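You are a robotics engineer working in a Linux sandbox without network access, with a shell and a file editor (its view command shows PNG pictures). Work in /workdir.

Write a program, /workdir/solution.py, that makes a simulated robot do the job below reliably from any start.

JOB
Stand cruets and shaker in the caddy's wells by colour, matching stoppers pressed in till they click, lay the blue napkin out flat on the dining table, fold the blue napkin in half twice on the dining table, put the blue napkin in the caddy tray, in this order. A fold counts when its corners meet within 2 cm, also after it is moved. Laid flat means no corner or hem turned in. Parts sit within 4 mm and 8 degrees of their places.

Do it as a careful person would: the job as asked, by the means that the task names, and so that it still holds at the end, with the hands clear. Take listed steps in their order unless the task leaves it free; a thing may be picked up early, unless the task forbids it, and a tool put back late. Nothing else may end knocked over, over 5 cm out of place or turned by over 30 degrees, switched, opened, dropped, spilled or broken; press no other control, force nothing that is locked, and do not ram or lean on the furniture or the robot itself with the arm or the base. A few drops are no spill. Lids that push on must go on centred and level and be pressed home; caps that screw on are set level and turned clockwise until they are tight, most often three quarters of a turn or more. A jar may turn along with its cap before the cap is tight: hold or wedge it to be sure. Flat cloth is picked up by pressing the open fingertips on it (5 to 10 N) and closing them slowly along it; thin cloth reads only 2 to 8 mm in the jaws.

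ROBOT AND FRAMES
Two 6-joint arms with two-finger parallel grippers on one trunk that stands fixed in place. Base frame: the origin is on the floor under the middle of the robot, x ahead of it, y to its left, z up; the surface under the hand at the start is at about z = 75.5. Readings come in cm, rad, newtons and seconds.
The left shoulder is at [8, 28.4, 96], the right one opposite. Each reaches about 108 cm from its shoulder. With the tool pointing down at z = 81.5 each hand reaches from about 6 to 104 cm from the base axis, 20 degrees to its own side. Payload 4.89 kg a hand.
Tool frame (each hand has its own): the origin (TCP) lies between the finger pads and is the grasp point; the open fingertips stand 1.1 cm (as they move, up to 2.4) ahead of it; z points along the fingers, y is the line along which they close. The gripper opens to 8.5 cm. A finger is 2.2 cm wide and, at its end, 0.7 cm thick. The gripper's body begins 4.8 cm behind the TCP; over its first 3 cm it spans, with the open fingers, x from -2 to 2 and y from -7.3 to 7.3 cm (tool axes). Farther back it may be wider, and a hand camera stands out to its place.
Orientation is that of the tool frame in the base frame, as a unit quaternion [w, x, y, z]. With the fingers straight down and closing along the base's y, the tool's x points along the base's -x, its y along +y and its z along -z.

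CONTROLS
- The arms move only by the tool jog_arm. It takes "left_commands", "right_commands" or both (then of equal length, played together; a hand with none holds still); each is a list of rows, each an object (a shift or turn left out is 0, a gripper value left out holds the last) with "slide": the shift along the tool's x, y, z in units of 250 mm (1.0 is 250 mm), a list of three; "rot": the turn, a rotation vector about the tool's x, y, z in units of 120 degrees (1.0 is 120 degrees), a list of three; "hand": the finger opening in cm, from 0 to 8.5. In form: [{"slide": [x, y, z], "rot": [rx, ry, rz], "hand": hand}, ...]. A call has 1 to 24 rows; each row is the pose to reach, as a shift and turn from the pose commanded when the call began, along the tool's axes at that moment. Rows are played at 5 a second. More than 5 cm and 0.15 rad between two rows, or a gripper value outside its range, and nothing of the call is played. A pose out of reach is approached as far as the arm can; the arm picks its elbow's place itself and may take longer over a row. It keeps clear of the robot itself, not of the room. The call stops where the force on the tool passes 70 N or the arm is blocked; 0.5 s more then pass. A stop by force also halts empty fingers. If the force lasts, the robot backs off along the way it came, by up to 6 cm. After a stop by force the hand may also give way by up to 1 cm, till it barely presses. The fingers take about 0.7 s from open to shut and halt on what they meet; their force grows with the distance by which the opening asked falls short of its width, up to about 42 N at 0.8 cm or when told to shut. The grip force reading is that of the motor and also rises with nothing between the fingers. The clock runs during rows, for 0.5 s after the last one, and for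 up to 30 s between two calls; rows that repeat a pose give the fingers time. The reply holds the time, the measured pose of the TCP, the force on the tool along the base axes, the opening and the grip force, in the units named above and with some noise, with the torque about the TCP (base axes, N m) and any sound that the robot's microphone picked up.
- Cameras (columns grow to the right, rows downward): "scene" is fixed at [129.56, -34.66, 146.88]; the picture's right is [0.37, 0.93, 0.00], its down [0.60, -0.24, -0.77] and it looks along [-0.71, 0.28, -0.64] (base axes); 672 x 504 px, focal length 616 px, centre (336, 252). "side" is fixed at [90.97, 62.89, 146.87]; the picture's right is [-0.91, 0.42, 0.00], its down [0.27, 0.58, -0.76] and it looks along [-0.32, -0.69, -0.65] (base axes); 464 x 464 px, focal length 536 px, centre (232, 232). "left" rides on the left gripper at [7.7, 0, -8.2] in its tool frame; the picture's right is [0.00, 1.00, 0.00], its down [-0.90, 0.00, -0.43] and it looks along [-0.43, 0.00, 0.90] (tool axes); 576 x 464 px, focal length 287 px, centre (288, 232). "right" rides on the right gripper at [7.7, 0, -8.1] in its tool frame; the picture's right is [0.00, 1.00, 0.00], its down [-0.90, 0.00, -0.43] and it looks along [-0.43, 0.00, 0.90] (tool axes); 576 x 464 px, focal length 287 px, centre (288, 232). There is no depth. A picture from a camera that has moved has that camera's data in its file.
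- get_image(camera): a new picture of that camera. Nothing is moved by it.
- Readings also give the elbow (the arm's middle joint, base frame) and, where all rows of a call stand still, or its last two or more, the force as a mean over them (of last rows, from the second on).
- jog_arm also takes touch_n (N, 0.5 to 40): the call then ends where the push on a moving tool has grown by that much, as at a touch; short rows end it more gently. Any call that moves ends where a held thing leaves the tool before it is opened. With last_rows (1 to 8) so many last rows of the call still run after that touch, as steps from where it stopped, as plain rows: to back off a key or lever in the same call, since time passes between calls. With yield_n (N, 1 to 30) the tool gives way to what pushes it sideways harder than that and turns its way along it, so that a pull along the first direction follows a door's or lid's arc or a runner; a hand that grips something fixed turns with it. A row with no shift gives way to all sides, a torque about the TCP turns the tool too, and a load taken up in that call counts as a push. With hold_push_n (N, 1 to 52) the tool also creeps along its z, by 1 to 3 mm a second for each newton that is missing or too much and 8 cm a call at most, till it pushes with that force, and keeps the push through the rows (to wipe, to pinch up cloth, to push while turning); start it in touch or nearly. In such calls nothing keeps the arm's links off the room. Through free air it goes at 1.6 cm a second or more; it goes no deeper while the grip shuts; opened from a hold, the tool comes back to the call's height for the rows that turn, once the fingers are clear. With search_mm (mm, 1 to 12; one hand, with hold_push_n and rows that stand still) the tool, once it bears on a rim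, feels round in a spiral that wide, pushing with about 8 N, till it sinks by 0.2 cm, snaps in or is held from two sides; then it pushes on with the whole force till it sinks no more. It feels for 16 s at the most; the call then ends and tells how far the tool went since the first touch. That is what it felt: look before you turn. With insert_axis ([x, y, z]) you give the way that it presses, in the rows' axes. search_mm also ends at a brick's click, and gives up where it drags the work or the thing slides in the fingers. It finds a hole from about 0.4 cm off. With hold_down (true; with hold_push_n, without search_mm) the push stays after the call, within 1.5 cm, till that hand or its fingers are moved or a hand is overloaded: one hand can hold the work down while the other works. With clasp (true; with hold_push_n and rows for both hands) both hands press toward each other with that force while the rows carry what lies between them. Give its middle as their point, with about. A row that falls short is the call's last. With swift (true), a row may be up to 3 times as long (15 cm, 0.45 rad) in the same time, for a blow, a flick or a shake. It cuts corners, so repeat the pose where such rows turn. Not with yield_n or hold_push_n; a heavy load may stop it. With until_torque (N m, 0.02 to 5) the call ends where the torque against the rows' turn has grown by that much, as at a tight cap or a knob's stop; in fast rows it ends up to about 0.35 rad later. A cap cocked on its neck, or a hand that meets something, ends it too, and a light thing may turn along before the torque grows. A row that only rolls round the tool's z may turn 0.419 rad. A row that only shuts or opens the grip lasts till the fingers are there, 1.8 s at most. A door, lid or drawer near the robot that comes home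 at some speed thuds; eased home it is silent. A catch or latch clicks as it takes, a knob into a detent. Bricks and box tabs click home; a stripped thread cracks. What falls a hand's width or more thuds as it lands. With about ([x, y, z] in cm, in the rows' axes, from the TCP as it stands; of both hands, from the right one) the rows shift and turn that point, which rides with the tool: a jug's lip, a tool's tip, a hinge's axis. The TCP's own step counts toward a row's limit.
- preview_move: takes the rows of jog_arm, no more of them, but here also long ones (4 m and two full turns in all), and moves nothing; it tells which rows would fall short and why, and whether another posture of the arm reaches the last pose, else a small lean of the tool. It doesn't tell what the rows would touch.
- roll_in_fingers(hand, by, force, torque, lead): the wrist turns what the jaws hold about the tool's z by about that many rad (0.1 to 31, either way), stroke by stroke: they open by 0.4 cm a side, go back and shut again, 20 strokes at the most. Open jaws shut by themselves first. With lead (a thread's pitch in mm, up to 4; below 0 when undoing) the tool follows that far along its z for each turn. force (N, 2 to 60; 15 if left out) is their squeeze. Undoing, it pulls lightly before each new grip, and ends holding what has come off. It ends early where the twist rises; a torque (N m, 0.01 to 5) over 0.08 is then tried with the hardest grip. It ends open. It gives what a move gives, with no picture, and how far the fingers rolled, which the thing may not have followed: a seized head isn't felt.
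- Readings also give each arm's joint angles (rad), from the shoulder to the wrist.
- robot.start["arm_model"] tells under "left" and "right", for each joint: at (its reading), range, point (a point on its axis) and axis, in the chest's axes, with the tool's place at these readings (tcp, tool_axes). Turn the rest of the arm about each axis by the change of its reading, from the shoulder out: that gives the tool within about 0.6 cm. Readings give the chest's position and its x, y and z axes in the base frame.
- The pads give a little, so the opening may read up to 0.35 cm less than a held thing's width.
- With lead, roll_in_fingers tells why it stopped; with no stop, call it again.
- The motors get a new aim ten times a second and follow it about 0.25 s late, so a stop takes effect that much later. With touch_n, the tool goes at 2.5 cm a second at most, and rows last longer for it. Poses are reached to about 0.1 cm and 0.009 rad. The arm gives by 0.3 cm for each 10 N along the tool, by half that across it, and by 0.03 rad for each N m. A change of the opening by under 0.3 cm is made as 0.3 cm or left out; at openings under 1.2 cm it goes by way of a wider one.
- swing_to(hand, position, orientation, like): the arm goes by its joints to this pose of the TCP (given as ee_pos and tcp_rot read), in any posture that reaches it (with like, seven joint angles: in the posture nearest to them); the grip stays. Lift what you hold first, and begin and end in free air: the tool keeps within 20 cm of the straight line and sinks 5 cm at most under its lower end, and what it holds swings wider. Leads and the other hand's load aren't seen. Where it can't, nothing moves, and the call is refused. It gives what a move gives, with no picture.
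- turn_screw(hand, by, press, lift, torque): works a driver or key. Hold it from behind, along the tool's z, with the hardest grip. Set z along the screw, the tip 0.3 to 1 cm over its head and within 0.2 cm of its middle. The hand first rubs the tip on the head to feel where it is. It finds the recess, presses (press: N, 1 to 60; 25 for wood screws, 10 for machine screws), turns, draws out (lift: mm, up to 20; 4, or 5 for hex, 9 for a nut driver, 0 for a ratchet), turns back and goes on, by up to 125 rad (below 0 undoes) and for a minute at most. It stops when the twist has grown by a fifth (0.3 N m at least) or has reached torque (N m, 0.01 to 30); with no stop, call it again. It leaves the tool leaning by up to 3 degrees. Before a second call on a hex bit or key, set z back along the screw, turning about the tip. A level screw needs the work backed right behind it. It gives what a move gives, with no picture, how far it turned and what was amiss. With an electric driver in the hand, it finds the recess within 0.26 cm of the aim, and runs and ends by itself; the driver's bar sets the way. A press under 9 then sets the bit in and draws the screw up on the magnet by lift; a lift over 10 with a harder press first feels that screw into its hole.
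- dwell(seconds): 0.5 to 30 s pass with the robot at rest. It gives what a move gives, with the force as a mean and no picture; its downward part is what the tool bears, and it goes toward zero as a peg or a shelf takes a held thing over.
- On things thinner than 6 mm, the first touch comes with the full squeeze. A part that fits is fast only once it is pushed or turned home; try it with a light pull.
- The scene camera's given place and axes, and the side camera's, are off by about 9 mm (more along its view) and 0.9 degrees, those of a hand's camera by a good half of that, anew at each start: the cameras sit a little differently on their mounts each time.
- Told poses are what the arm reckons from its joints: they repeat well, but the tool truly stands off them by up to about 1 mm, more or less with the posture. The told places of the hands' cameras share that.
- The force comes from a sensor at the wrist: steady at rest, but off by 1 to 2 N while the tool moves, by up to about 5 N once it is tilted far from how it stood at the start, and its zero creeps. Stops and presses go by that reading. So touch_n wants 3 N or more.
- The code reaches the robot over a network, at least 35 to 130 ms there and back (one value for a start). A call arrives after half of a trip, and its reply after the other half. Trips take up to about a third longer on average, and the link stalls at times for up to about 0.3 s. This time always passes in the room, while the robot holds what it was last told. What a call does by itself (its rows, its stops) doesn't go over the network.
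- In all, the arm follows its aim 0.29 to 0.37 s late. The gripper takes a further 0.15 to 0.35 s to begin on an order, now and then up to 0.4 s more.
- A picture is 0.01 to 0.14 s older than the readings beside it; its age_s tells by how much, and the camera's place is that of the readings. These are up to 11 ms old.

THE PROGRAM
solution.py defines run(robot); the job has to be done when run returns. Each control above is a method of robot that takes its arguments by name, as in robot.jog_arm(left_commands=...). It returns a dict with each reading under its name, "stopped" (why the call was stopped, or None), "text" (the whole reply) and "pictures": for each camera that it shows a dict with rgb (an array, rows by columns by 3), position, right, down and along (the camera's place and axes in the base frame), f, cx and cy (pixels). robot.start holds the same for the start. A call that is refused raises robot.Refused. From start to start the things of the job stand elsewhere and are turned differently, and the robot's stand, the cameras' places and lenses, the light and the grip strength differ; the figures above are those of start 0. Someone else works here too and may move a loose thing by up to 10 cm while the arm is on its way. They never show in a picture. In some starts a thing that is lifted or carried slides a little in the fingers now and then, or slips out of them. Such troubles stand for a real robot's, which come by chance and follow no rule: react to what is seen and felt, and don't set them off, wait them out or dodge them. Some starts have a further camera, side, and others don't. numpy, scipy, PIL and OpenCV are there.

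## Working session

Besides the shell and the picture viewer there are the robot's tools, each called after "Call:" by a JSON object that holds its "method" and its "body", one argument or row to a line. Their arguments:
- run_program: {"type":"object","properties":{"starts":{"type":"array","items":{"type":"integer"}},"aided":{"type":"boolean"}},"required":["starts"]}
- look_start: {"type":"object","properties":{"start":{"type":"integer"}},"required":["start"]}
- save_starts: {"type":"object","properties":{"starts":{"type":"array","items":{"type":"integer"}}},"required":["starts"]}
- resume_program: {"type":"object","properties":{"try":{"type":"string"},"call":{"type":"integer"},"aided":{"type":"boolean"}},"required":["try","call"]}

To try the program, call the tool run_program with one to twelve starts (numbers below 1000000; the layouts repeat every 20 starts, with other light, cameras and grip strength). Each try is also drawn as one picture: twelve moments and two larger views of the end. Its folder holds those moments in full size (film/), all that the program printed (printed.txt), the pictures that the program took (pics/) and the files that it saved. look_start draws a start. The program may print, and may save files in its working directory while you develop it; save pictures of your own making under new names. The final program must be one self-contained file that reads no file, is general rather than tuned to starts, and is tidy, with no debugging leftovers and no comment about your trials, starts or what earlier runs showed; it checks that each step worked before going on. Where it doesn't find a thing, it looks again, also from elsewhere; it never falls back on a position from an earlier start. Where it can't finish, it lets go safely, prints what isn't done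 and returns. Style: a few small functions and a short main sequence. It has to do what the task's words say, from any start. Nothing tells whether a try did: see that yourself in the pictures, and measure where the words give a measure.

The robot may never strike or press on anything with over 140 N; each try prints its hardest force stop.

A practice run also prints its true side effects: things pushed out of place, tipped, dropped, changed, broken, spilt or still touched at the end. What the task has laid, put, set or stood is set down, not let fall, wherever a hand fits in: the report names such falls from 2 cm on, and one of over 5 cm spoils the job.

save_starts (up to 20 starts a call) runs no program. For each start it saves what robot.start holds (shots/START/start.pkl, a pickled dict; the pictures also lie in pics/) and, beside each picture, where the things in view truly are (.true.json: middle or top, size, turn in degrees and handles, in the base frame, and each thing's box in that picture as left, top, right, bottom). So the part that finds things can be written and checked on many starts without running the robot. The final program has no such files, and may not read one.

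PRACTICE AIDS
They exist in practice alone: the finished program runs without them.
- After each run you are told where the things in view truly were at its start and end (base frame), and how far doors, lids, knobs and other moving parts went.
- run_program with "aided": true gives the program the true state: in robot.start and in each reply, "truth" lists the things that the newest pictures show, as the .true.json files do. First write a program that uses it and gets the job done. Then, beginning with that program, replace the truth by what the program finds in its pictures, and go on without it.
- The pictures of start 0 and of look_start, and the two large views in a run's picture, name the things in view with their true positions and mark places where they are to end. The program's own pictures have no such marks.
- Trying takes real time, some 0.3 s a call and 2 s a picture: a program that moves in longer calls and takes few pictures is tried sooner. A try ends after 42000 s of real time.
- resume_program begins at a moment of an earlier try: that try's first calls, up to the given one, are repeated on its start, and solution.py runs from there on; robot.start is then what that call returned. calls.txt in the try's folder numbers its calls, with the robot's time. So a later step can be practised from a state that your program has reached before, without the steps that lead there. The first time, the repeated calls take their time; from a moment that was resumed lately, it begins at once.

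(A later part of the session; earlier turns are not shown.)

View /workdir/dev/m0.png

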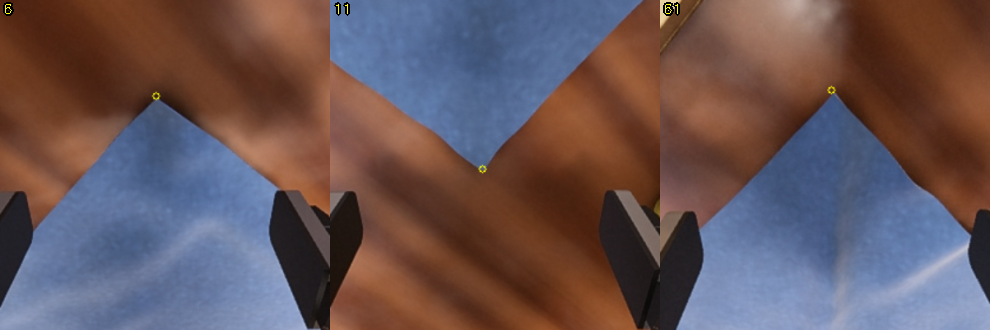

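```bash
cd /workdir && wc -l src/*.py && cat src/a_base.py src/b_find.py
```

```text
  232 src/a_base.py
  239 src/b_find.py
  183 src/c_survey.py
  170 src/d_parts.py
  306 src/e_cloth.py
   37 src/f_main.py
 1167 total
"""Fills the caddy's wells, stoppers the cruets, then lays out, folds and stows the napkin.

Lengths are in cm and angles in degrees. Heights count from the table top, and a hand's place
is that of its shut fingertips.
"""
from collections import namedtuple
from contextlib import suppress
from functools import partial
from itertools import cycle

import cv2
import numpy as np
from scipy.ndimage import gaussian_filter1d, maximum_filter1d, minimum_filter1d
from scipy.optimize import least_squares, linear_sum_assignment
from scipy.spatial.transform import Rotation

# ---- The robot and its cameras ----

TABLE_Z = 75.5
TIP = 2.3
HANDS = ('left', 'right')
SIDE = {'left': 1, 'right': -1}
ARM_BASE = {'left': np.array([6.0, 42.0]), 'right': np.array([6.0, -42.0])}
OPEN, SHUT, THIN, FIRM = 8.5, 0.0, 0.09, 0.175
UPRIGHT = (0, 0)
BLANK = (120, 65, 35)

Aim = namedtuple('Aim', 'xy z yaw lean grip', defaults=[None] * 5)


class Trouble(Exception):
    """A step did not work out."""


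def require(condition, complaint):
    if not condition:
        raise Trouble(complaint)


def unit(degrees):
    return np.array([np.cos(np.radians(degrees)), np.sin(np.radians(degrees))])


def bearing(v):
    return np.degrees(np.arctan2(v[1], v[0]))


def length(v):
    return np.linalg.norm(v, axis=-1)


def wrapped(degrees, period=360):
    return (degrees + period / 2) % period - period / 2


def ramp(values, zero, one):
    return np.clip((values - zero) / (one - zero), 0, 1)


def at_height(xy, z):
    xy = np.asarray(xy, float)
    return np.concatenate([xy, np.full(xy.shape[:-1] + (1,), z)], -1)


def grid(centre, half, cell):
    offsets = np.arange(-round(half / cell), round(half / cell) + 1) * cell
    return np.asarray(centre) + np.stack(np.meshgrid(offsets, offsets, indexing='ij'), -1)


class Box(namedtuple('Box', 'xy heading half top', defaults=[(0, 0), 0])):
    """A rectangle on the table, with its own axes and its height."""

    def outer(self, local):
        return self.xy + np.asarray(local) @ [unit(self.heading), unit(self.heading + 90)]

    def inner(self, xy):
        return (np.asarray(xy) - self.xy) @ [unit(-self.heading), unit(90 - self.heading)]

    def gap(self, xy):
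        """How far places lie outside of it; inside, this is below zero."""
        over = abs(self.inner(xy)) - self.half
        return length(np.maximum(over, 0)) + np.minimum(over.max(-1), 0)


def setback(opening):
    """How far the fingertips draw back as they open."""
    return TIP - np.interp(opening, [0, 2.5, 4, 6, 8.5], [2.38, 2.37, 2.26, 1.89, 1.07])


def tool_rotation(yaw, lean):
    """The tool points down, turned by yaw, with its top tipped toward lean."""
    tipped = Rotation.from_rotvec([-lean[1], lean[0], 0], degrees=True)
    return tipped * Rotation.from_euler('yz', [180, yaw], degrees=True)


def stooped(hand, pose):
    """The pose with the tool leaning toward or away from its arm as far as it takes to reach it."""
    pose = pose.copy()
    for _ in range(40):
        wrist = pose[:3] + tool_rotation(0, pose[4:]).apply([0, 0, -26.5])
        inward = ARM_BASE[hand] - wrist[:2]
        if np.hypot(length(inward) - 10.7, wrist[2] - 20.5) > 80.5:
            pose[4:] += unit(bearing(inward))
        elif length(inward) < 27.2:
            pose[4:] -= unit(bearing(inward))
        else:
            break
    return pose


class Bot:
    """The robot with its latest readings and the corrections of its hand cameras."""

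    def __init__(self, robot):
        self.robot = robot
        self.state = dict(robot.start)
        self.mount = {camera: np.zeros(6) for camera in (*HANDS, 'scene')}
        self.heard = ''

    def rotation(self, hand):
        return Rotation.from_quat(np.roll(self.state[hand + '_tcp_rot'], -1))

    def position(self, hand):
        return self.state[hand + '_ee_pos'] + self.rotation(hand).apply([0, 0, TIP]) - (0, 0, TABLE_Z)

    def place(self, hand):
        return self.position(hand)[:2]

    def height(self, hand):
        return self.position(hand)[2]

    def opening(self, hand):
        return self.state[hand + '_grip_width']

    def force(self, hand):
        return np.array(self.state[hand + '_ft_force'], float)

    def posture(self, hand):
        """x, y, z, yaw and lean of a tool, the yaw within the wrist's range."""
        rotation = self.rotation(hand)
        up = rotation.apply([0, 0, -1])
        lean = unit(bearing(up)) * np.degrees(np.arctan2(length(up[:2]), up[2]))
        yaw = -(tool_rotation(0, lean).inv() * rotation).as_euler('zyx', degrees=True)[0]
        return np.r_[self.position(hand), wrapped(yaw + 30 * SIDE[hand]) - 30 * SIDE[hand], lean]

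    def row(self, hand, pose, grip):
        back = self.rotation(hand).inv()
        turn = back * tool_rotation(pose[3], pose[4:])
        slide = back.apply(pose[:3] - self.position(hand)) + (0, 0, TIP) - turn.apply([0, 0, TIP])
        row = {'slide': (slide / 25).tolist(), 'rot': (turn.as_rotvec(degrees=True) / 120).tolist()}
        return row if grip is None else {**row, 'hand': float(grip)}

    def steps(self, paths, step):
        """Cuts the hands' ways from aim to aim into poses and grips that they play together."""
        last = {hand: self.posture(hand) for hand in paths}
        goals = {hand: pose.copy() for hand, pose in last.items()}
        steps = {hand: [] for hand in paths}
        for aims in zip(*paths.values()):
            for goal, aim in zip(goals.values(), aims):
                for part, value in zip((slice(2), 2, 3, slice(4, 6)), aim):
                    goal[part] = goal[part] if value is None else value
            legs = {hand: stooped(hand, goals[hand]) - last[hand] for hand in paths}
            count = int(max(max(length(leg[:3]) / step, (abs(leg[3]) + length(leg[4:])) / 7.5)
                            for leg in legs.values())) + 1
            for hand, aim in zip(paths, aims):
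                steps[hand] += [(last[hand] + legs[hand] * (k + 1) / count, aim.grip) for k in range(count)]
                last[hand] = last[hand] + legs[hand]
        return steps

    def move(self, paths, step=4.0, **options):
        """Takes each hand through its aims; returns whether a touch or a press ended that early."""
        steps = self.steps(paths, step)
        for first in range(0, len(next(iter(steps.values()))), 24):
            played = {hand: steps[hand][first:first + 24] for hand in paths}
            rows = {hand + '_commands': [self.row(hand, *each) for each in played[hand]] for hand in paths}
            try:
                reply = self.robot.jog_arm(**rows, **options)
            except self.robot.Refused as refusal:
                raise Trouble(f'a move was refused: {refusal}')
            self.state.update(reply)
            self.heard += reply.get('heard') or ''
            if reply['stopped']:
                require(options and 'left the tool' not in reply['stopped'], reply['stopped'])
                return True
            lag = max(length(self.position(hand) - played[hand][-1][0][:3]) for hand in paths)
            require(lag < 2 or 'hold_push_n' in options, 'an arm did not get to where it was sent')
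        return False

    def go(self, hand, *aims, **options):
        return self.move({hand: aims}, **options)

    def wait(self, seconds):
        self.state.update(self.robot.dwell(seconds=seconds))

    def view(self, camera):
        reply = self.robot.get_image(camera=camera)
        self.state.update(reply)
        view = View(reply['pictures'][camera], self.mount[camera])
        if camera in HANDS:
            view.hide_fingers(self.position(camera), self.rotation(camera), self.opening(camera))
        return view


class View:
    """A picture and its camera, corrected by a shift and a turn in the camera's own axes."""

    def __init__(self, picture, mount):
        self.picture, self.rgb, self.masked = picture, picture['rgb'], picture['rgb'].copy()
        axes = np.array([picture['right'], picture['down'], picture['along']], float).T
        self.eye = picture['position'] + axes @ mount[:3] - (0, 0, TABLE_Z)
        self.axes = axes @ Rotation.from_rotvec(mount[3:]).as_matrix()
        self.f, self.centre = picture['f'], np.array([picture['cx'], picture['cy']]) - 0.5

    def hide_fingers(self, position, rotation, opening):
        """Paints over the camera's own hand in the masked copy of the picture."""
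        gap, tip = opening / 2 - 0.3, 0.3 - setback(opening)
        for side in (1, -1):
            box = [(x, side * y, z) for x in (-1.6, 1.6)
                   for y, z in ((gap, tip), (gap + 1.8, tip), (gap + 3.5, -3.8), (8, -6.3), (min(gap, 2), -6.3))]
            cv2.fillConvexPoly(self.masked, cv2.convexHull(np.int32(self.pixels(position + rotation.apply(box)))), BLANK)

    def pixels(self, points):
        local = (points - self.eye) @ self.axes
        return self.centre + self.f * local[..., :2] / np.maximum(local[..., 2:], 1e-3)

    def on_plane(self, pixels, z):
        rays = at_height((pixels - self.centre) / self.f, 1.0) @ self.axes.T
        return (self.eye + rays * (z - self.eye[2]) / rays[..., 2:])[..., :2]

    def sample(self, points, image=None):
        u, v = np.moveaxis(self.pixels(points).astype(np.float32), -1, 0)
        return cv2.remap(self.rgb if image is None else image, u, v, cv2.INTER_LINEAR, borderValue=BLANK)


# ---- Finding things in pictures ----

# A shape: (height, radius) from the foot up, the span that has the part's colour, the circles
# that show on its top, and the tilts at which it can rest on a flat end and on its side.
Shape = namedtuple('Shape', 'outline coloured rims standing lying')
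CRUET = Shape(((0, 1.9), (5.4, 1.9), (6.6, 1.15), (8.0, 1.1)), (0, 8.0), (1.1, 0.68), (0,), (90,))
SHAKER = Shape(((0, 1.9), (4.1, 1.9), (5.0, 1.35), (5.9, 1.35), (6.4, 0.9)), (0, 5.0), (0.9,), (0,), (90,))
STOPPER = Shape(((0, 0.65), (0.8, 0.65), (0.81, 1.1), (1.75, 1.1), (2.0, 0.92)), (0.8, 2.0), (0.92,), (0, 180), (63, 90))

Part = namedtuple('Part', 'name shape colour')
BOTTLES = (Part('soy cruet', CRUET, 'black'), Part('chili cruet', CRUET, 'red'),
           Part('vinegar cruet', CRUET, 'white'), Part('sesame shaker', SHAKER, 'green'))
STOPPERS = tuple(Part(f'{part.colour} stopper', STOPPER, part.colour) for part in BOTTLES if part.shape is CRUET)

# The caddy, in the axes of its tray: a row of four wells stands ahead of the tray.
FLOOR, RIM, WALL = 0.6, 3.0, 0.8
TRAY_HALF = np.array([9.3, 10.0])
WELLS = np.array([(13.3, 5.2 * k) for k in (-1.5, -0.5, 0.5, 1.5)])
RING = (2.0, 2.3)

WORKSPACE = Box(np.array([70.0, 0.0]), 0, np.array([35, 65]))

Sighting = namedtuple('Sighting', 'score xy tilt heading')
Cloth = namedtuple('Cloth', 'xy outline')


def likeness(image, colour):
    """How much each pixel looks like the colour, from 0 to 1."""
    red, green, blue = np.moveaxis(cv2.GaussianBlur(image.astype(np.float32), (0, 0), 1), -1, 0)
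    light = np.maximum(np.maximum(red, green), blue)
    warm = (red - blue) / (light + 12)
    if colour == 'red':
        return ramp((green - blue) / np.maximum(red - blue, 1), 0.24, 0.14) * ramp((red - green) / (light + 12), 0.2, 0.4)
    if colour == 'green':
        return ramp((green - np.maximum(red, blue)) / (light + 12), -0.05, 0.08)
    if colour == 'blue':
        return ramp(-warm, 0.05, 0.2)
    if colour == 'yellow':
        return ramp((green - blue) / (light + 12), 0.35, 0.5) * ramp(green / (red + 1), 0.68, 0.76)
    grey = ramp(warm, 0.42, 0.22) * ramp(warm, -0.25, -0.1) * ramp((green - red) / (light + 12), 0.15, 0.08)
    if colour == 'white':
        return grey * ramp(light, 90, 140)
    return np.maximum(grey * ramp(light, 140, 90), ramp(light, 65, 45) * ramp(green / (light + 1), 0.45, 0.6) * (warm > -0.1))


def edges(image, floor):
    """Edge strength and doubled edge direction as complex numbers of size up to 1."""
    down, across = np.gradient(cv2.GaussianBlur(image.astype(np.float32), (0, 0), 1.1), axis=(0, 1))
    doubled = np.atleast_3d((down + 1j * across) ** 2).sum(2)
    size = np.sqrt(np.abs(doubled))
    return doubled / (size * (size + floor) + 1e-9)


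def correlate(image, kernel):
    return sum(cv2.filter2D(part(image).astype(np.float32), -1, part(kernel).astype(np.float32),
                            borderType=cv2.BORDER_CONSTANT) for part in (np.real, np.imag))


def peak(scores):
    return np.unravel_index(np.argmax(scores), scores.shape)


def find_circles(view, near, z, radii, reach, cell=0.04):
    """Score and centre of the best set of level, concentric circles at height z."""
    points = grid(near, reach + max(radii) + 0.3, cell)
    offsets = grid((0, 0), max(radii) + 0.2, cell) @ [1, 1j]
    weights = sum(np.exp(-0.5 * ((abs(offsets) - radius) / (1.5 * cell)) ** 2) for radius in radii)
    kernel = weights / weights.sum() * np.exp(2j * np.angle(offsets))
    scores = correlate(edges(16 * np.sqrt(view.sample(at_height(points, z))), 150 * cell), kernel)
    best = peak(scores * (length(points - near) <= reach))
    return scores[best], points[best]


def height_of(shape):
    return shape.outline[-1][0]


def radius_of(shape):
    return max(radius for _, radius in shape.outline)


def middle_height(shape, tilt):
    """How high the middle of a part lies above what it rests on."""
    up, out = np.cos(np.radians(tilt)), np.sin(np.radians(tilt))
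    return max(radius * out - (h - height_of(shape) / 2) * up for h, radius in shape.outline)


def draw(view, shape, middle, tilt, heading, plane, cell):
    """Shades of the part's faces, and its coloured area, as seen on a level grid of points."""
    frame = Rotation.from_euler('yz', [tilt, heading], degrees=True)
    ring = unit(np.arange(0, 360, 15)).T
    shades, paint = np.zeros((2,) + plane.shape[:2], np.float32)

    def fill(circles, shade, coloured):
        points = middle + frame.apply(np.vstack([at_height(ring * r, h - height_of(shape) / 2) for h, r in circles]))
        flat = (view.on_plane(view.pixels(points), plane[0, 0, 2]) - plane[0, 0, :2]) / cell
        hull = cv2.convexHull(np.int32(16 * flat[:, ::-1]))
        cv2.fillConvexPoly(shades, hull, shade, shift=4)
        cv2.fillConvexPoly(paint, hull, float(coloured), shift=4)

    sections = list(zip(shape.outline, shape.outline[1:]))
    top_in_view = frame.apply([0, 0, 1]) @ (view.eye - middle) > 0
    for low, high in sections if top_in_view else sections[::-1]:
        coloured = shape.coloured[0] <= low[0] and high[0] <= shape.coloured[1]
        fill([low, high], 1.0 if coloured else 2.0, coloured)
    for k, radius in enumerate(shape.rims if top_in_view else ()):
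        fill([(height_of(shape), radius)], 2.0 - k, k == 0 and shape is not SHAKER)
    return shades, paint


def match(view, shape, colour, place, floor, poses):
    """Which of the poses best explains the colour and the edges about a place."""
    cell, size = (0.07, 3.2) if shape is STOPPER else (0.14, 8.5)
    plane = at_height(grid(place, size, cell), floor + shape.outline[0][1])
    like, seen = likeness(view.sample(plane, view.masked), colour), edges(16 * np.sqrt(view.sample(plane)), 4)
    pixels, close = view.pixels(plane), length(plane[..., :2] - place) < 0.3 * size
    sightings = []
    for tilt, heading in poses:
        z = floor + middle_height(shape, tilt)
        middle = at_height(view.on_plane(pixels[len(pixels) // 2, len(pixels) // 2], z), z)
        shades, paint = draw(view, shape, middle, tilt, heading, plane, cell)
        wide, narrow = (cv2.dilate(np.float32(shades > 0), np.ones((n, n))) for n in (11, 3))
        lines = edges(shades, 0.1)
        contrast = correlate(like, paint / paint.sum() - (wide - narrow) / (wide - narrow).sum())
        scores = np.sqrt(ramp(contrast, 0, 1)) * correlate(seen, lines / abs(lines).sum()) * close
        sightings.append(Sighting(scores.max(), view.on_plane(pixels[peak(scores)], z), tilt, heading))
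    return max(sightings, key=lambda sighting: sighting.score)


def candidates(view, shape, colour, near, reach, floor):
    """Places within reach of near where the colour stands out at the part's size."""
    cell, radius = 0.2, radius_of(shape)
    points = grid(near, reach + 4, cell)
    like = likeness(view.sample(at_height(points, floor + shape.outline[0][1]), view.masked), colour)
    blobs = cv2.GaussianBlur(like, (0, 0), 0.7 * radius / cell) - cv2.GaussianBlur(like, (0, 0), 1.6 * radius / cell)
    blobs *= (blobs == cv2.dilate(blobs, np.ones((9, 9)))) * (length(points - near) < reach + 3)
    return points[blobs > 0.05][np.argsort(-blobs[blobs > 0.05])[:8]]


def spot_part(part, floor_at, allowed, view, near, reach):
    """The part's most likely pose in the picture: standing, lying or on its head."""
    def best_pose(place, floor, step):
        poses = [(tilt, 0) for tilt in part.shape.standing]
        poses += [(tilt, heading) for tilt in part.shape.lying for heading in range(-180, 180, step)]
        return match(view, part.shape, part.colour, place, floor, poses)

    rough = [best_pose(place, floor_at(place), 30)
             for place in candidates(view, part.shape, part.colour, near, reach, floor_at(near))]
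    best = max((sighting for sighting in rough if allowed(view, sighting.xy)), key=lambda each: each.score, default=None)
    if best is None or best.score < 0.1:
        return None
    floor = floor_at(best.xy)
    middle = at_height(best.xy, floor + middle_height(part.shape, best.tilt))
    best = best_pose(view.on_plane(view.pixels(middle), floor + part.shape.outline[0][1]), floor, 10)
    if best.tilt == 0:
        score, xy = find_circles(view, best.xy, floor + height_of(part.shape), part.shape.rims, 0.4)
        best = best._replace(xy=xy) if score > 0.2 else best
    return best if best.score > 0.19 else None


def match_caddy(view, near, reach, headings, cell, hidden):
    """Score and tray of the best fit of the caddy's walls and rings to the picture's edges.

    Rings that do not show score as much as hidden.
    """
    points = grid(near, reach + 19, cell)
    seen = edges(16 * np.sqrt(view.sample(at_height(points, RIM))), 4)
    fits = []
    for heading in headings:
        local = Box(np.zeros(2), heading).inner(grid((0, 0), 19, cell))
        walls = abs((abs(local) - TRAY_HALF).max(-1) - WALL / 2) - WALL / 2
        rings = abs(length(local[:, :, None] - WELLS).min(-1) - np.mean(RING)) - np.ptp(RING) / 2
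        scores = 1.0 * (length(points - near) <= reach)
        for gaps, least in ((walls, 0), (rings, hidden)):
            lines = edges(ramp(gaps, cell / 2, -cell / 2), 0.1)
            scores *= np.sqrt(np.maximum(correlate(seen, lines / abs(lines).sum()), least))
        fits.append((scores.max(), Box(points[peak(scores)], heading, TRAY_HALF + WALL, RIM)))
    return max(fits, key=lambda fit: fit[0])


def spot_caddy(view, near, reach, headings=range(-180, 180, 4), hidden=0.0):
    _, rough = match_caddy(view, near, reach, headings, 0.3, hidden)
    score, caddy = match_caddy(view, rough.xy, 1.5, rough.heading + np.arange(-4, 4.1, 0.5), 0.12, hidden)
    return caddy if score > 0.27 else None


def well_colours(view, caddy):
    """Which well has which colour."""
    rings = caddy.outer(WELLS)[:, None] + np.mean(RING) * unit(np.arange(0, 360, 6)).T
    likes = [view.sample(at_height(rings, RIM - 0.2), likeness(view.rgb, part.colour)).mean(1) for part in BOTTLES]
    return {part.colour: WELLS[k] for part, k in zip(BOTTLES, linear_sum_assignment(likes, maximize=True)[1])}


def largest_patch(mask, points):
    """The outline of the largest patch of a mask over a grid of points; empty if there is none."""
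    patches = cv2.morphologyEx(np.uint8(mask & (WORKSPACE.gap(points) < 0)), cv2.MORPH_OPEN, np.ones((3, 3)))
    contours = cv2.findContours(patches, cv2.RETR_EXTERNAL, cv2.CHAIN_APPROX_NONE)[0]
    if not contours:
        return np.zeros((0, 2))
    columns, rows = max(contours, key=cv2.contourArea)[:, 0].T
    return points[rows, columns]


def area(outline):
    return cv2.contourArea(np.float32(outline)) if len(outline) else 0.0


def box_of(outline, top=0):
    """The smallest rectangle round an outline, heading most nearly along x."""
    turned = Box(np.zeros(2), wrapped(cv2.minAreaRect(np.float32(outline))[2], 90))
    low, high = turned.inner(outline).min(0), turned.inner(outline).max(0)
    return Box(turned.outer((low + high) / 2), turned.heading, (high - low) / 2, top)


def spot_drying_tray(view, near, reach):
    points = grid(near, reach + 17, 0.2)
    outline = largest_patch(likeness(view.sample(at_height(points, 1.0), view.masked), 'yellow') > 0.5, points)
    return box_of(outline, 1.1) if area(outline) > 150 else None


def spot_napkin(view, near, reach):
    """The napkin's outline, anticlockwise, a point each millimetre, taken half way up the edge's blur."""
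    points = grid(near, reach + 18, 0.1)
    image = view.sample(at_height(points, 0.2), view.masked).astype(np.float32)
    rough = np.uint8(likeness(image, 'blue') > 0.5)
    blueness = cv2.GaussianBlur(image[..., 2] - image[..., 0], (0, 0), 1.5)
    inside, outside = (cv2.erode(mask, np.ones((9, 9))).astype(np.float32) for mask in (rough, 1 - rough))
    cloth, ground = (cv2.GaussianBlur(blueness * mask, (0, 0), 8) / (cv2.GaussianBlur(mask, (0, 0), 8) + 1e-6)
                     for mask in (inside, outside))
    outline = largest_patch((inside > 0) | (outside == 0) & (blueness > (cloth + ground) / 2), points)
    if area(outline) < 60:
        return None
    outline = gaussian_filter1d(outline, 1.5, axis=0, mode='wrap')
    outline = outline if cv2.contourArea(np.float32(outline), True) > 0 else outline[::-1]
    way = np.cumsum(length(outline - np.roll(outline, 1, 0)))
    outline = np.stack([np.interp(np.arange(0, way[-1], 0.1), way, part) for part in outline.T], -1)
    return Cloth(outline.mean(0), outline)
```

```bash
cd /workdir && cat src/c_survey.py src/d_parts.py
```

```text
# ---- Looking round the table ----

LOOKOUTS = np.array([(x, y) for x in (55, 72, 89) for y in range(-54, 55, 18)], float)


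class Table:
    """What is known of the table: its near edge and where the things on it are."""

    def __init__(self, caddy, drying_tray, napkin):
        self.caddy, self.drying_tray, self.napkin = caddy, drying_tray, napkin
        self.edge, self.wells, self.loose, self.seated = 0.0, {}, {}, []

    def well(self, part):
        return self.caddy.outer(self.wells[part.colour])

    def row_of_wells(self):
        return Box(self.caddy.outer(WELLS.mean(0)), self.caddy.heading, np.ptp(WELLS, axis=0) / 2 + 3, RIM)

    def holders(self):
        return [self.caddy, self.row_of_wells(), self.drying_tray]

    def floor(self, xy):
        return FLOOR - 0.05 if min(box.gap(xy) for box in self.holders()) < 0 else 0.0

    def parts(self):
        seated = [Box(self.well(part), 0, (1.7, 1.7), FLOOR + height_of(CRUET) + 1.2) for part in self.seated]
        return [*self.loose.values(), *seated]

    def obstacles(self):
        return [*self.holders(), box_of(self.napkin.outline, 4), *self.parts()]

    def note(self, part, sighting):
        """Keeps the room that a loose part takes up."""
        half = (height_of(part.shape) / 2 if sighting.tilt % 180 else radius_of(part.shape), radius_of(part.shape))
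        top = self.floor(sighting.xy) + 2 * middle_height(part.shape, sighting.tilt)
        self.loose[part] = Box(sighting.xy, sighting.heading, half, top)


def hand_for(xy):
    """The right hand, which serves the caddy, wherever it reaches well."""
    return 'right' if length(xy - ARM_BASE['right']) < 82 or xy[1] < 0 else 'left'


def lift_clear(bot, hand):
    if bot.height(hand) < 14:
        bot.go(hand, Aim(z=15, lean=UPRIGHT))


def park(bot, *hands):
    for hand in hands:
        rest = np.array([55, 52 * SIDE[hand]])
        if length(bot.place(hand) - rest) > 1:
            lift_clear(bot, hand)
            bot.go(hand, Aim(rest, 22, 0, UPRIGHT, OPEN))


def look_aim(xy, height, yaw):
    """Where a hand's camera has a place in good view from so high above the table."""
    return Aim(xy + unit(yaw) * (7.7 - 0.24 * height), height - 10.5, yaw, UPRIGHT, OPEN)


def look(bot, hand, xy, height, yaw=0):
    aim = look_aim(xy, height, yaw)
    bot.go(hand, Aim(z=max(bot.height(hand), min(aim.z, 16)), lean=UPRIGHT), aim, Aim())
    return bot.view(hand)


def glimpse(bot, spot):
    """Roughly where a thing is, by the first camera that shows it with the arms out of the way."""
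    park(bot, *HANDS)
    seen = (spot(bot.view(camera), WORKSPACE.xy, 50) for camera in ('scene', *HANDS))
    return next(filter(None, seen), WORKSPACE).xy


def find(bot, spot, name, height, near=None):
    """Looks for a thing near a place, then all over the table, till looks from two sides agree on it."""
    near = glimpse(bot, spot) if near is None else near
    places, sightings = [near] * 3 + list(LOOKOUTS[np.argsort(length(LOOKOUTS - near))]), []
    hand = hand_for(near)
    for _, yaw in zip(range(len(places) + 6), cycle((-60, 0, 60))):
        place = places.pop(0) if places else near
        if length(place - near) > 3:
            hand, near = hand_for(place), place
        park(bot, *set(HANDS) - {hand})
        found = spot(look(bot, hand, place, height, yaw), place, 13)
        if found and WORKSPACE.gap(found.xy) < 0:
            if any(length(found.xy - earlier.xy) < 0.035 * height for earlier in sightings[-2:]):
                return found
            sightings.append(found)
            places[:0] = [found.xy] * 2
    raise Trouble(f'the {name} was not found')


def follow_caddy(bot, table, hidden=0.0):
    """Looks at the caddy from where the right hand is, or from higher up, till it is seen to stand still."""
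    for _ in range(10):
        last = table.caddy
        seen = spot_caddy(bot.view('right'), last.xy, 12, last.heading + np.arange(-28, 29, 4), hidden)
        table.caddy = seen or last
        if seen is None:
            bot.go('right', Aim(z=min(bot.height('right') + 5, 30)), Aim())
        elif length(seen.xy - last.xy) < 0.4:
            return
        else:
            bot.wait(1)
    raise Trouble('the caddy was lost from sight')


def fit_mount(pictures, marks):
    """The camera's correction under which all pictures agree on the marks' places, and how well they do."""
    fit = np.r_[np.zeros(6), np.ravel([mark[0] for mark in marks])]
    for reach in (1.8, 0.5):
        seen = []
        for picture in pictures:
            view = View(picture, fit[:6])
            for k, (_, z, radii) in enumerate(marks):
                score, xy = find_circles(view, fit[6 + 2 * k:8 + 2 * k], z, radii, reach)
                seen += [(picture, k, view.pixels(at_height(xy, z)), z)] if score > 0.15 else []

        def misses(x):
            gaps = [View(picture, x[:6]).on_plane(pixel, z) - x[6 + 2 * k:8 + 2 * k] for picture, k, pixel, z in seen]
            return np.r_[np.ravel(gaps) / 0.05, x[:3] / 0.5, x[3:6] / 0.009]

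        fit = least_squares(misses, least_squares(misses, fit, loss='soft_l1').x, loss='cauchy').x
    return fit[:6], (abs(misses(fit)[:-6]) < 3).sum() / (2 * len(pictures) * len(marks))


def calibrate(bot, marks):
    """Finds how the hand cameras sit on their mounts from level circles (xy, z, radii) seen from several sides."""
    middles = [np.mean([mark[0] for mark in circles], 0) for circles in marks if circles]
    require(len(middles) == 2 and middles[0][1] - middles[1][1] > 35, 'each hand needs marks on its own side')
    pictures = {hand: [] for hand in HANDS}
    for shift, height, yaw in (((0, 0), 26, -90), ((0, 11), 34, 0), ((-5, -9), 26, 0), ((0, 0), 26, 90)):
        bot.move({hand: [look_aim(middle + shift, height, yaw), Aim()] for hand, middle in zip(pictures, middles)})
        for hand in pictures:
            pictures[hand].append(bot.view(hand).picture)
    for hand, circles in zip(pictures, marks):
        bot.mount[hand], agreement = fit_mount(pictures[hand], circles)
        require(agreement > 0.6, f'the {hand} camera could not be calibrated')


def feel_edge(bot, table):
    """Lowers the shut fingers in front of the table and feels for its edge."""
    x, y = table.napkin.outline[:, 0].min() - 12, table.napkin.xy[1]
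    for back in range(7, 22, 7):
        bot.go('right', Aim(z=max(bot.height('right'), 12)), Aim((x - back, y), 4, 90, UPRIGHT, SHUT))
        if not bot.go('right', Aim(z=-1.5), touch_n=4):
            touched = bot.go('right', Aim((x + 12, y)), step=0.4, touch_n=3)
            edge = bot.place('right')[0] + 0.7
            bot.go('right', Aim((edge - 3, y)), Aim(z=14))
            require(touched, "the table's edge was not felt")
            return edge
    raise Trouble("the table's edge was not found")


def survey(bot):
    """Finds the things of the job and the table's edge, and calibrates the hand cameras on the way."""
    table = Table(find(bot, spot_caddy, 'caddy', 36), find(bot, spot_drying_tray, 'drying tray', 38),
                  find(bot, spot_napkin, 'napkin', 40))
    table.edge = feel_edge(bot, table)
    tops = []
    for part in BOTTLES + STOPPERS:
        sighting = locate(bot, table, part, table.drying_tray.xy, 28)
        table.note(part, sighting)
        tops += [(sighting.xy, table.loose[part].top, part.shape.rims)] if sighting.tilt == 0 else []
    calibrate(bot, [tops, [(well, RIM, RING) for well in table.caddy.outer(WELLS)]])
    table.caddy = find(bot, spot_caddy, 'caddy', 30, table.caddy.xy)
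    table.wells = well_colours(bot.view(hand_for(table.caddy.xy)), table.caddy)
    return table


def locate(bot, table, part, near, height=22):
    """Finds a part on the table, where no well or other part lies in the line of sight."""
    taken = [*table.parts(), *(Box(well, 0, (1.2, 1.2), RIM) for well in table.caddy.outer(WELLS))]

    def allowed(view, xy):
        pixel = view.pixels(at_height(xy, 1.5))
        gaps = (box.gap(view.on_plane(pixel, z)) for box in taken for z in np.linspace(1.5, box.top, 5))
        return xy[0] > table.edge and min(gaps) > 0.6

    return find(bot, partial(spot_part, part, table.floor, allowed), part.name, height, near)


# ---- Cruets, shaker and stoppers ----

def free_spot(table):
    """A place that both hands reach with the tool upright, well clear of the things and of the table's edge."""
    places = grid((table.caddy.xy + table.drying_tray.xy) / 2, 24, 1).reshape(-1, 2)
    places = places[(length(places - ARM_BASE['left']) < 87) & (length(places - ARM_BASE['right']) < 80)]
    room = np.min([box.gap(places) for box in table.obstacles()], 0)
    inland = places[:, 0] - table.edge
    return places[np.argmax(np.minimum(np.minimum(room, 6), inland - 5) + 0.1 * inland)]


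def free_yaw(table, xy, opening, liked):
    """The yaw nearest to the liked one at which the open fingers have room on both sides of a place."""
    yaws = np.arange(-135, 136, 15)
    fingers = xy + np.multiply.outer((-1, 1), (opening / 2 + 0.7) * unit(yaws + 90).T)
    room = np.min([abs(box.gap(fingers)) for box in table.obstacles()], (0, 1))
    return yaws[np.argmax(np.minimum(room, 2.2) - abs(yaws - liked) / 500)]


def jaws_for(part):
    return 2 * radius_of(part.shape) + 2.2


def grasp(bot, hand, part, xy, z, yaw, lean=UPRIGHT):
    """Comes down on a part with care and shuts the fingers on it."""
    bot.go(hand, Aim(xy, max(z + 6, 11), yaw, lean, jaws_for(part)))
    bot.go(hand, Aim(z=z), touch_n=5)
    require(bot.height(hand) < z + 1.5, f'the fingers met something above the {part.name}')
    bot.go(hand, Aim(grip=SHUT))
    require(1 < bot.opening(hand) < 2 * radius_of(part.shape) + 0.4, f'the {part.name} is not in the fingers')


def pick(bot, table, hand, part, sighting, yaw, hold):
    """Grasps a part from above with the fingertips so high over what it rests on."""
    grasp(bot, hand, part, thick_end(part, sighting), table.floor(sighting.xy) + hold, yaw)


def thick_end(part, sighting):
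    """Where a part is grasped: its middle, but a lying stopper's head."""
    return sighting.xy + 0.35 * unit(sighting.heading) * (part.shape is STOPPER and sighting.tilt % 180 > 0)


def carry(bot, table, hand, route, yaw, hold, girth=2.6):
    """Takes what a hand holds along a route, just high enough to clear the things on it."""
    stops = [bot.place(hand), *route]
    way = np.vstack([np.linspace(a, b, int(length(b - a) / 2) + 2) for a, b in zip(stops, stops[1:])])
    tops = maximum_filter1d(np.max([box.top * (box.gap(way) < girth) for box in table.obstacles()], 0), 3)
    yaws = np.interp(range(len(way)), (0, len(way) - 1), (bot.posture(hand)[3], yaw))
    bot.go(hand, *(Aim(xy, top + hold + 3.2, turn, grip=SHUT) for xy, top, turn in zip(way, tops, yaws)), step=2.2)
    require(bot.opening(hand) > 1, 'what the hand carried has slipped out')


def open_and_rise(bot, hand, opening):
    bot.go(hand, Aim(grip=opening))
    bot.go(hand, Aim(z=max(bot.height(hand) + 3, 13)))


def set_down(bot, hand, part):
    """Lowers a part till it stands and lets go of it."""
    bot.go(hand, Aim(z=0.1, grip=SHUT), step=0.3, touch_n=3)
    open_and_rise(bot, hand, jaws_for(part))


def shift(bot, table, hand, part, sighting):
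    """Brings a part to a free spot; one that lies is turned so that its top points away from the robot."""
    if sighting.tilt % 180:
        yaw = sighting.heading if abs(sighting.heading) <= 135 else wrapped(sighting.heading, 180)
        end_yaw, hold, girth = np.clip(wrapped(yaw - sighting.heading), -135, 135), 0.3, 4.8
    else:
        yaw = end_yaw = free_yaw(table, sighting.xy, jaws_for(part), 0)
        hold, girth = 0.4 if part.shape is STOPPER else 1.6, 2.6
    pick(bot, table, hand, part, sighting, yaw, hold)
    carry(bot, table, hand, [free_spot(table)], end_yaw, hold, girth)
    set_down(bot, hand, part)


def tip_up(bot, part, sighting):
    """Grasps a lying part with the tool leaning over its top, and leans the tool back till the part stands."""
    way, turn = unit(sighting.heading), min(sighting.tilt, 90)
    low = 0.2 + 1.1 * unit(0.55 * turn)[1]
    grasp(bot, 'right', part, thick_end(part, sighting) - 0.3 * way, low, sighting.heading, 0.55 * turn * way)
    bot.go('right', Aim(z=height_of(part.shape) / 2 + 3, grip=SHUT), Aim(lean=-0.45 * turn * way, grip=SHUT), step=2)
    set_down(bot, 'right', part)


def lower_into(bot, xy, seat, margin):
    """Lowers the right hand to a seat, feeling round for the hole if it stops short; returns whether it got in."""
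    bot.go('right', Aim(xy, grip=SHUT))
    bot.go('right', Aim(z=seat - 0.6, grip=SHUT), step=0.3, touch_n=4)
    if bot.height('right') > seat + margin:
        bot.go('right', Aim(), Aim(), hold_push_n=8, search_mm=4)
    return seat - 0.5 < bot.height('right') < seat + margin and bot.opening('right') > 1


def press_home(bot):
    """Presses harder and harder till the stopper clicks."""
    for push in (15, 25, 35, 50):
        if 'snap' not in bot.heard:
            bot.go('right', *[Aim()] * 4, hold_push_n=push)
    bot.go('right', Aim(z=bot.height('right') - 0.03 * min(-bot.force('right')[2], 0)))


def seat(bot, table, part, sighting):
    """Stands a bottle in its well or presses a stopper into its cruet; if it does not go in, it is put back."""
    stopper, yaw = part.shape is STOPPER, wrapped(table.caddy.heading + 45, 180) - 135
    hold = 1.0 if stopper else RIM - FLOOR + 0.4
    pick(bot, table, 'right', part, sighting, free_yaw(table, sighting.xy, jaws_for(part), yaw), hold)
    carry(bot, table, 'right', [table.well(part) - 7 * unit(table.caddy.heading), table.well(part)], yaw, hold)
    follow_caddy(bot, table)
    while length(bot.place('right') - table.well(part)) > 1.5:
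        bot.go('right', Aim(z=max(bot.height('right'), 14)), Aim(table.well(part)), Aim(), step=2.2)
        follow_caddy(bot, table)
    bot.heard = ''
    if stopper:
        score, mouth = find_circles(bot.view('right'), table.well(part), FLOOR + height_of(CRUET), CRUET.rims, 0.7)
        done = score > 0.15 and lower_into(bot, mouth, FLOOR + height_of(CRUET) - 0.8 + hold, 0.5)
    else:
        _, well = find_circles(bot.view('right'), table.well(part), RIM, RING, 0.2)
        done = lower_into(bot, well, FLOOR + hold, 1.5)
    if not done and 'snap' not in bot.heard:
        carry(bot, table, 'right', [free_spot(table)], yaw, hold + 1)
        set_down(bot, 'right', part)
        return
    if stopper:
        press_home(bot)
    open_and_rise(bot, 'right', 2 * radius_of(part.shape) + 1.4)
    table.seated.append(part)


def advance(bot, table, hand, part, sighting):
    """The next move on a part's way from wherever and however it rests to its seat."""
    clear = min(box.gap(sighting.xy) for box in table.obstacles()) > 3
    if hand == 'right' and sighting.tilt == 0:
        seat(bot, table, part, sighting)
    elif hand == 'right' and clear and abs(sighting.heading) <= 30:
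        tip_up(bot, part, sighting)
    else:
        shift(bot, table, hand, part, sighting)


def bring_home(bot, table, part):
    near = table.loose.pop(part).xy
    for _ in range(14):
        sighting = locate(bot, table, part, near)
        hand = hand_for(sighting.xy)
        park(bot, *set(HANDS) - {hand})
        try:
            advance(bot, table, hand, part, sighting)
        except Trouble:
            free_hand(bot, hand)
        if part in table.seated:
            return
        near = bot.place(hand)
    raise Trouble(f'the {part.name} could not be seated')


def free_hand(bot, hand):
    """After a mishap: sets down what the hand may still hold, opens it and lifts it clear."""
    bot.wait(1.5)
    if bot.state[hand + '_grip_force'] > 15 and bot.opening(hand) > THIN:
        bot.go(hand, Aim(z=0.1), touch_n=3)
    open_and_rise(bot, hand, min(bot.opening(hand) + 2, OPEN))


def fill_wells(bot, table):
    for parts in (BOTTLES, STOPPERS):
        for part in sorted(parts, key=lambda each: length(table.loose[each].xy - table.caddy.xy)):
            bring_home(bot, table, part)
```

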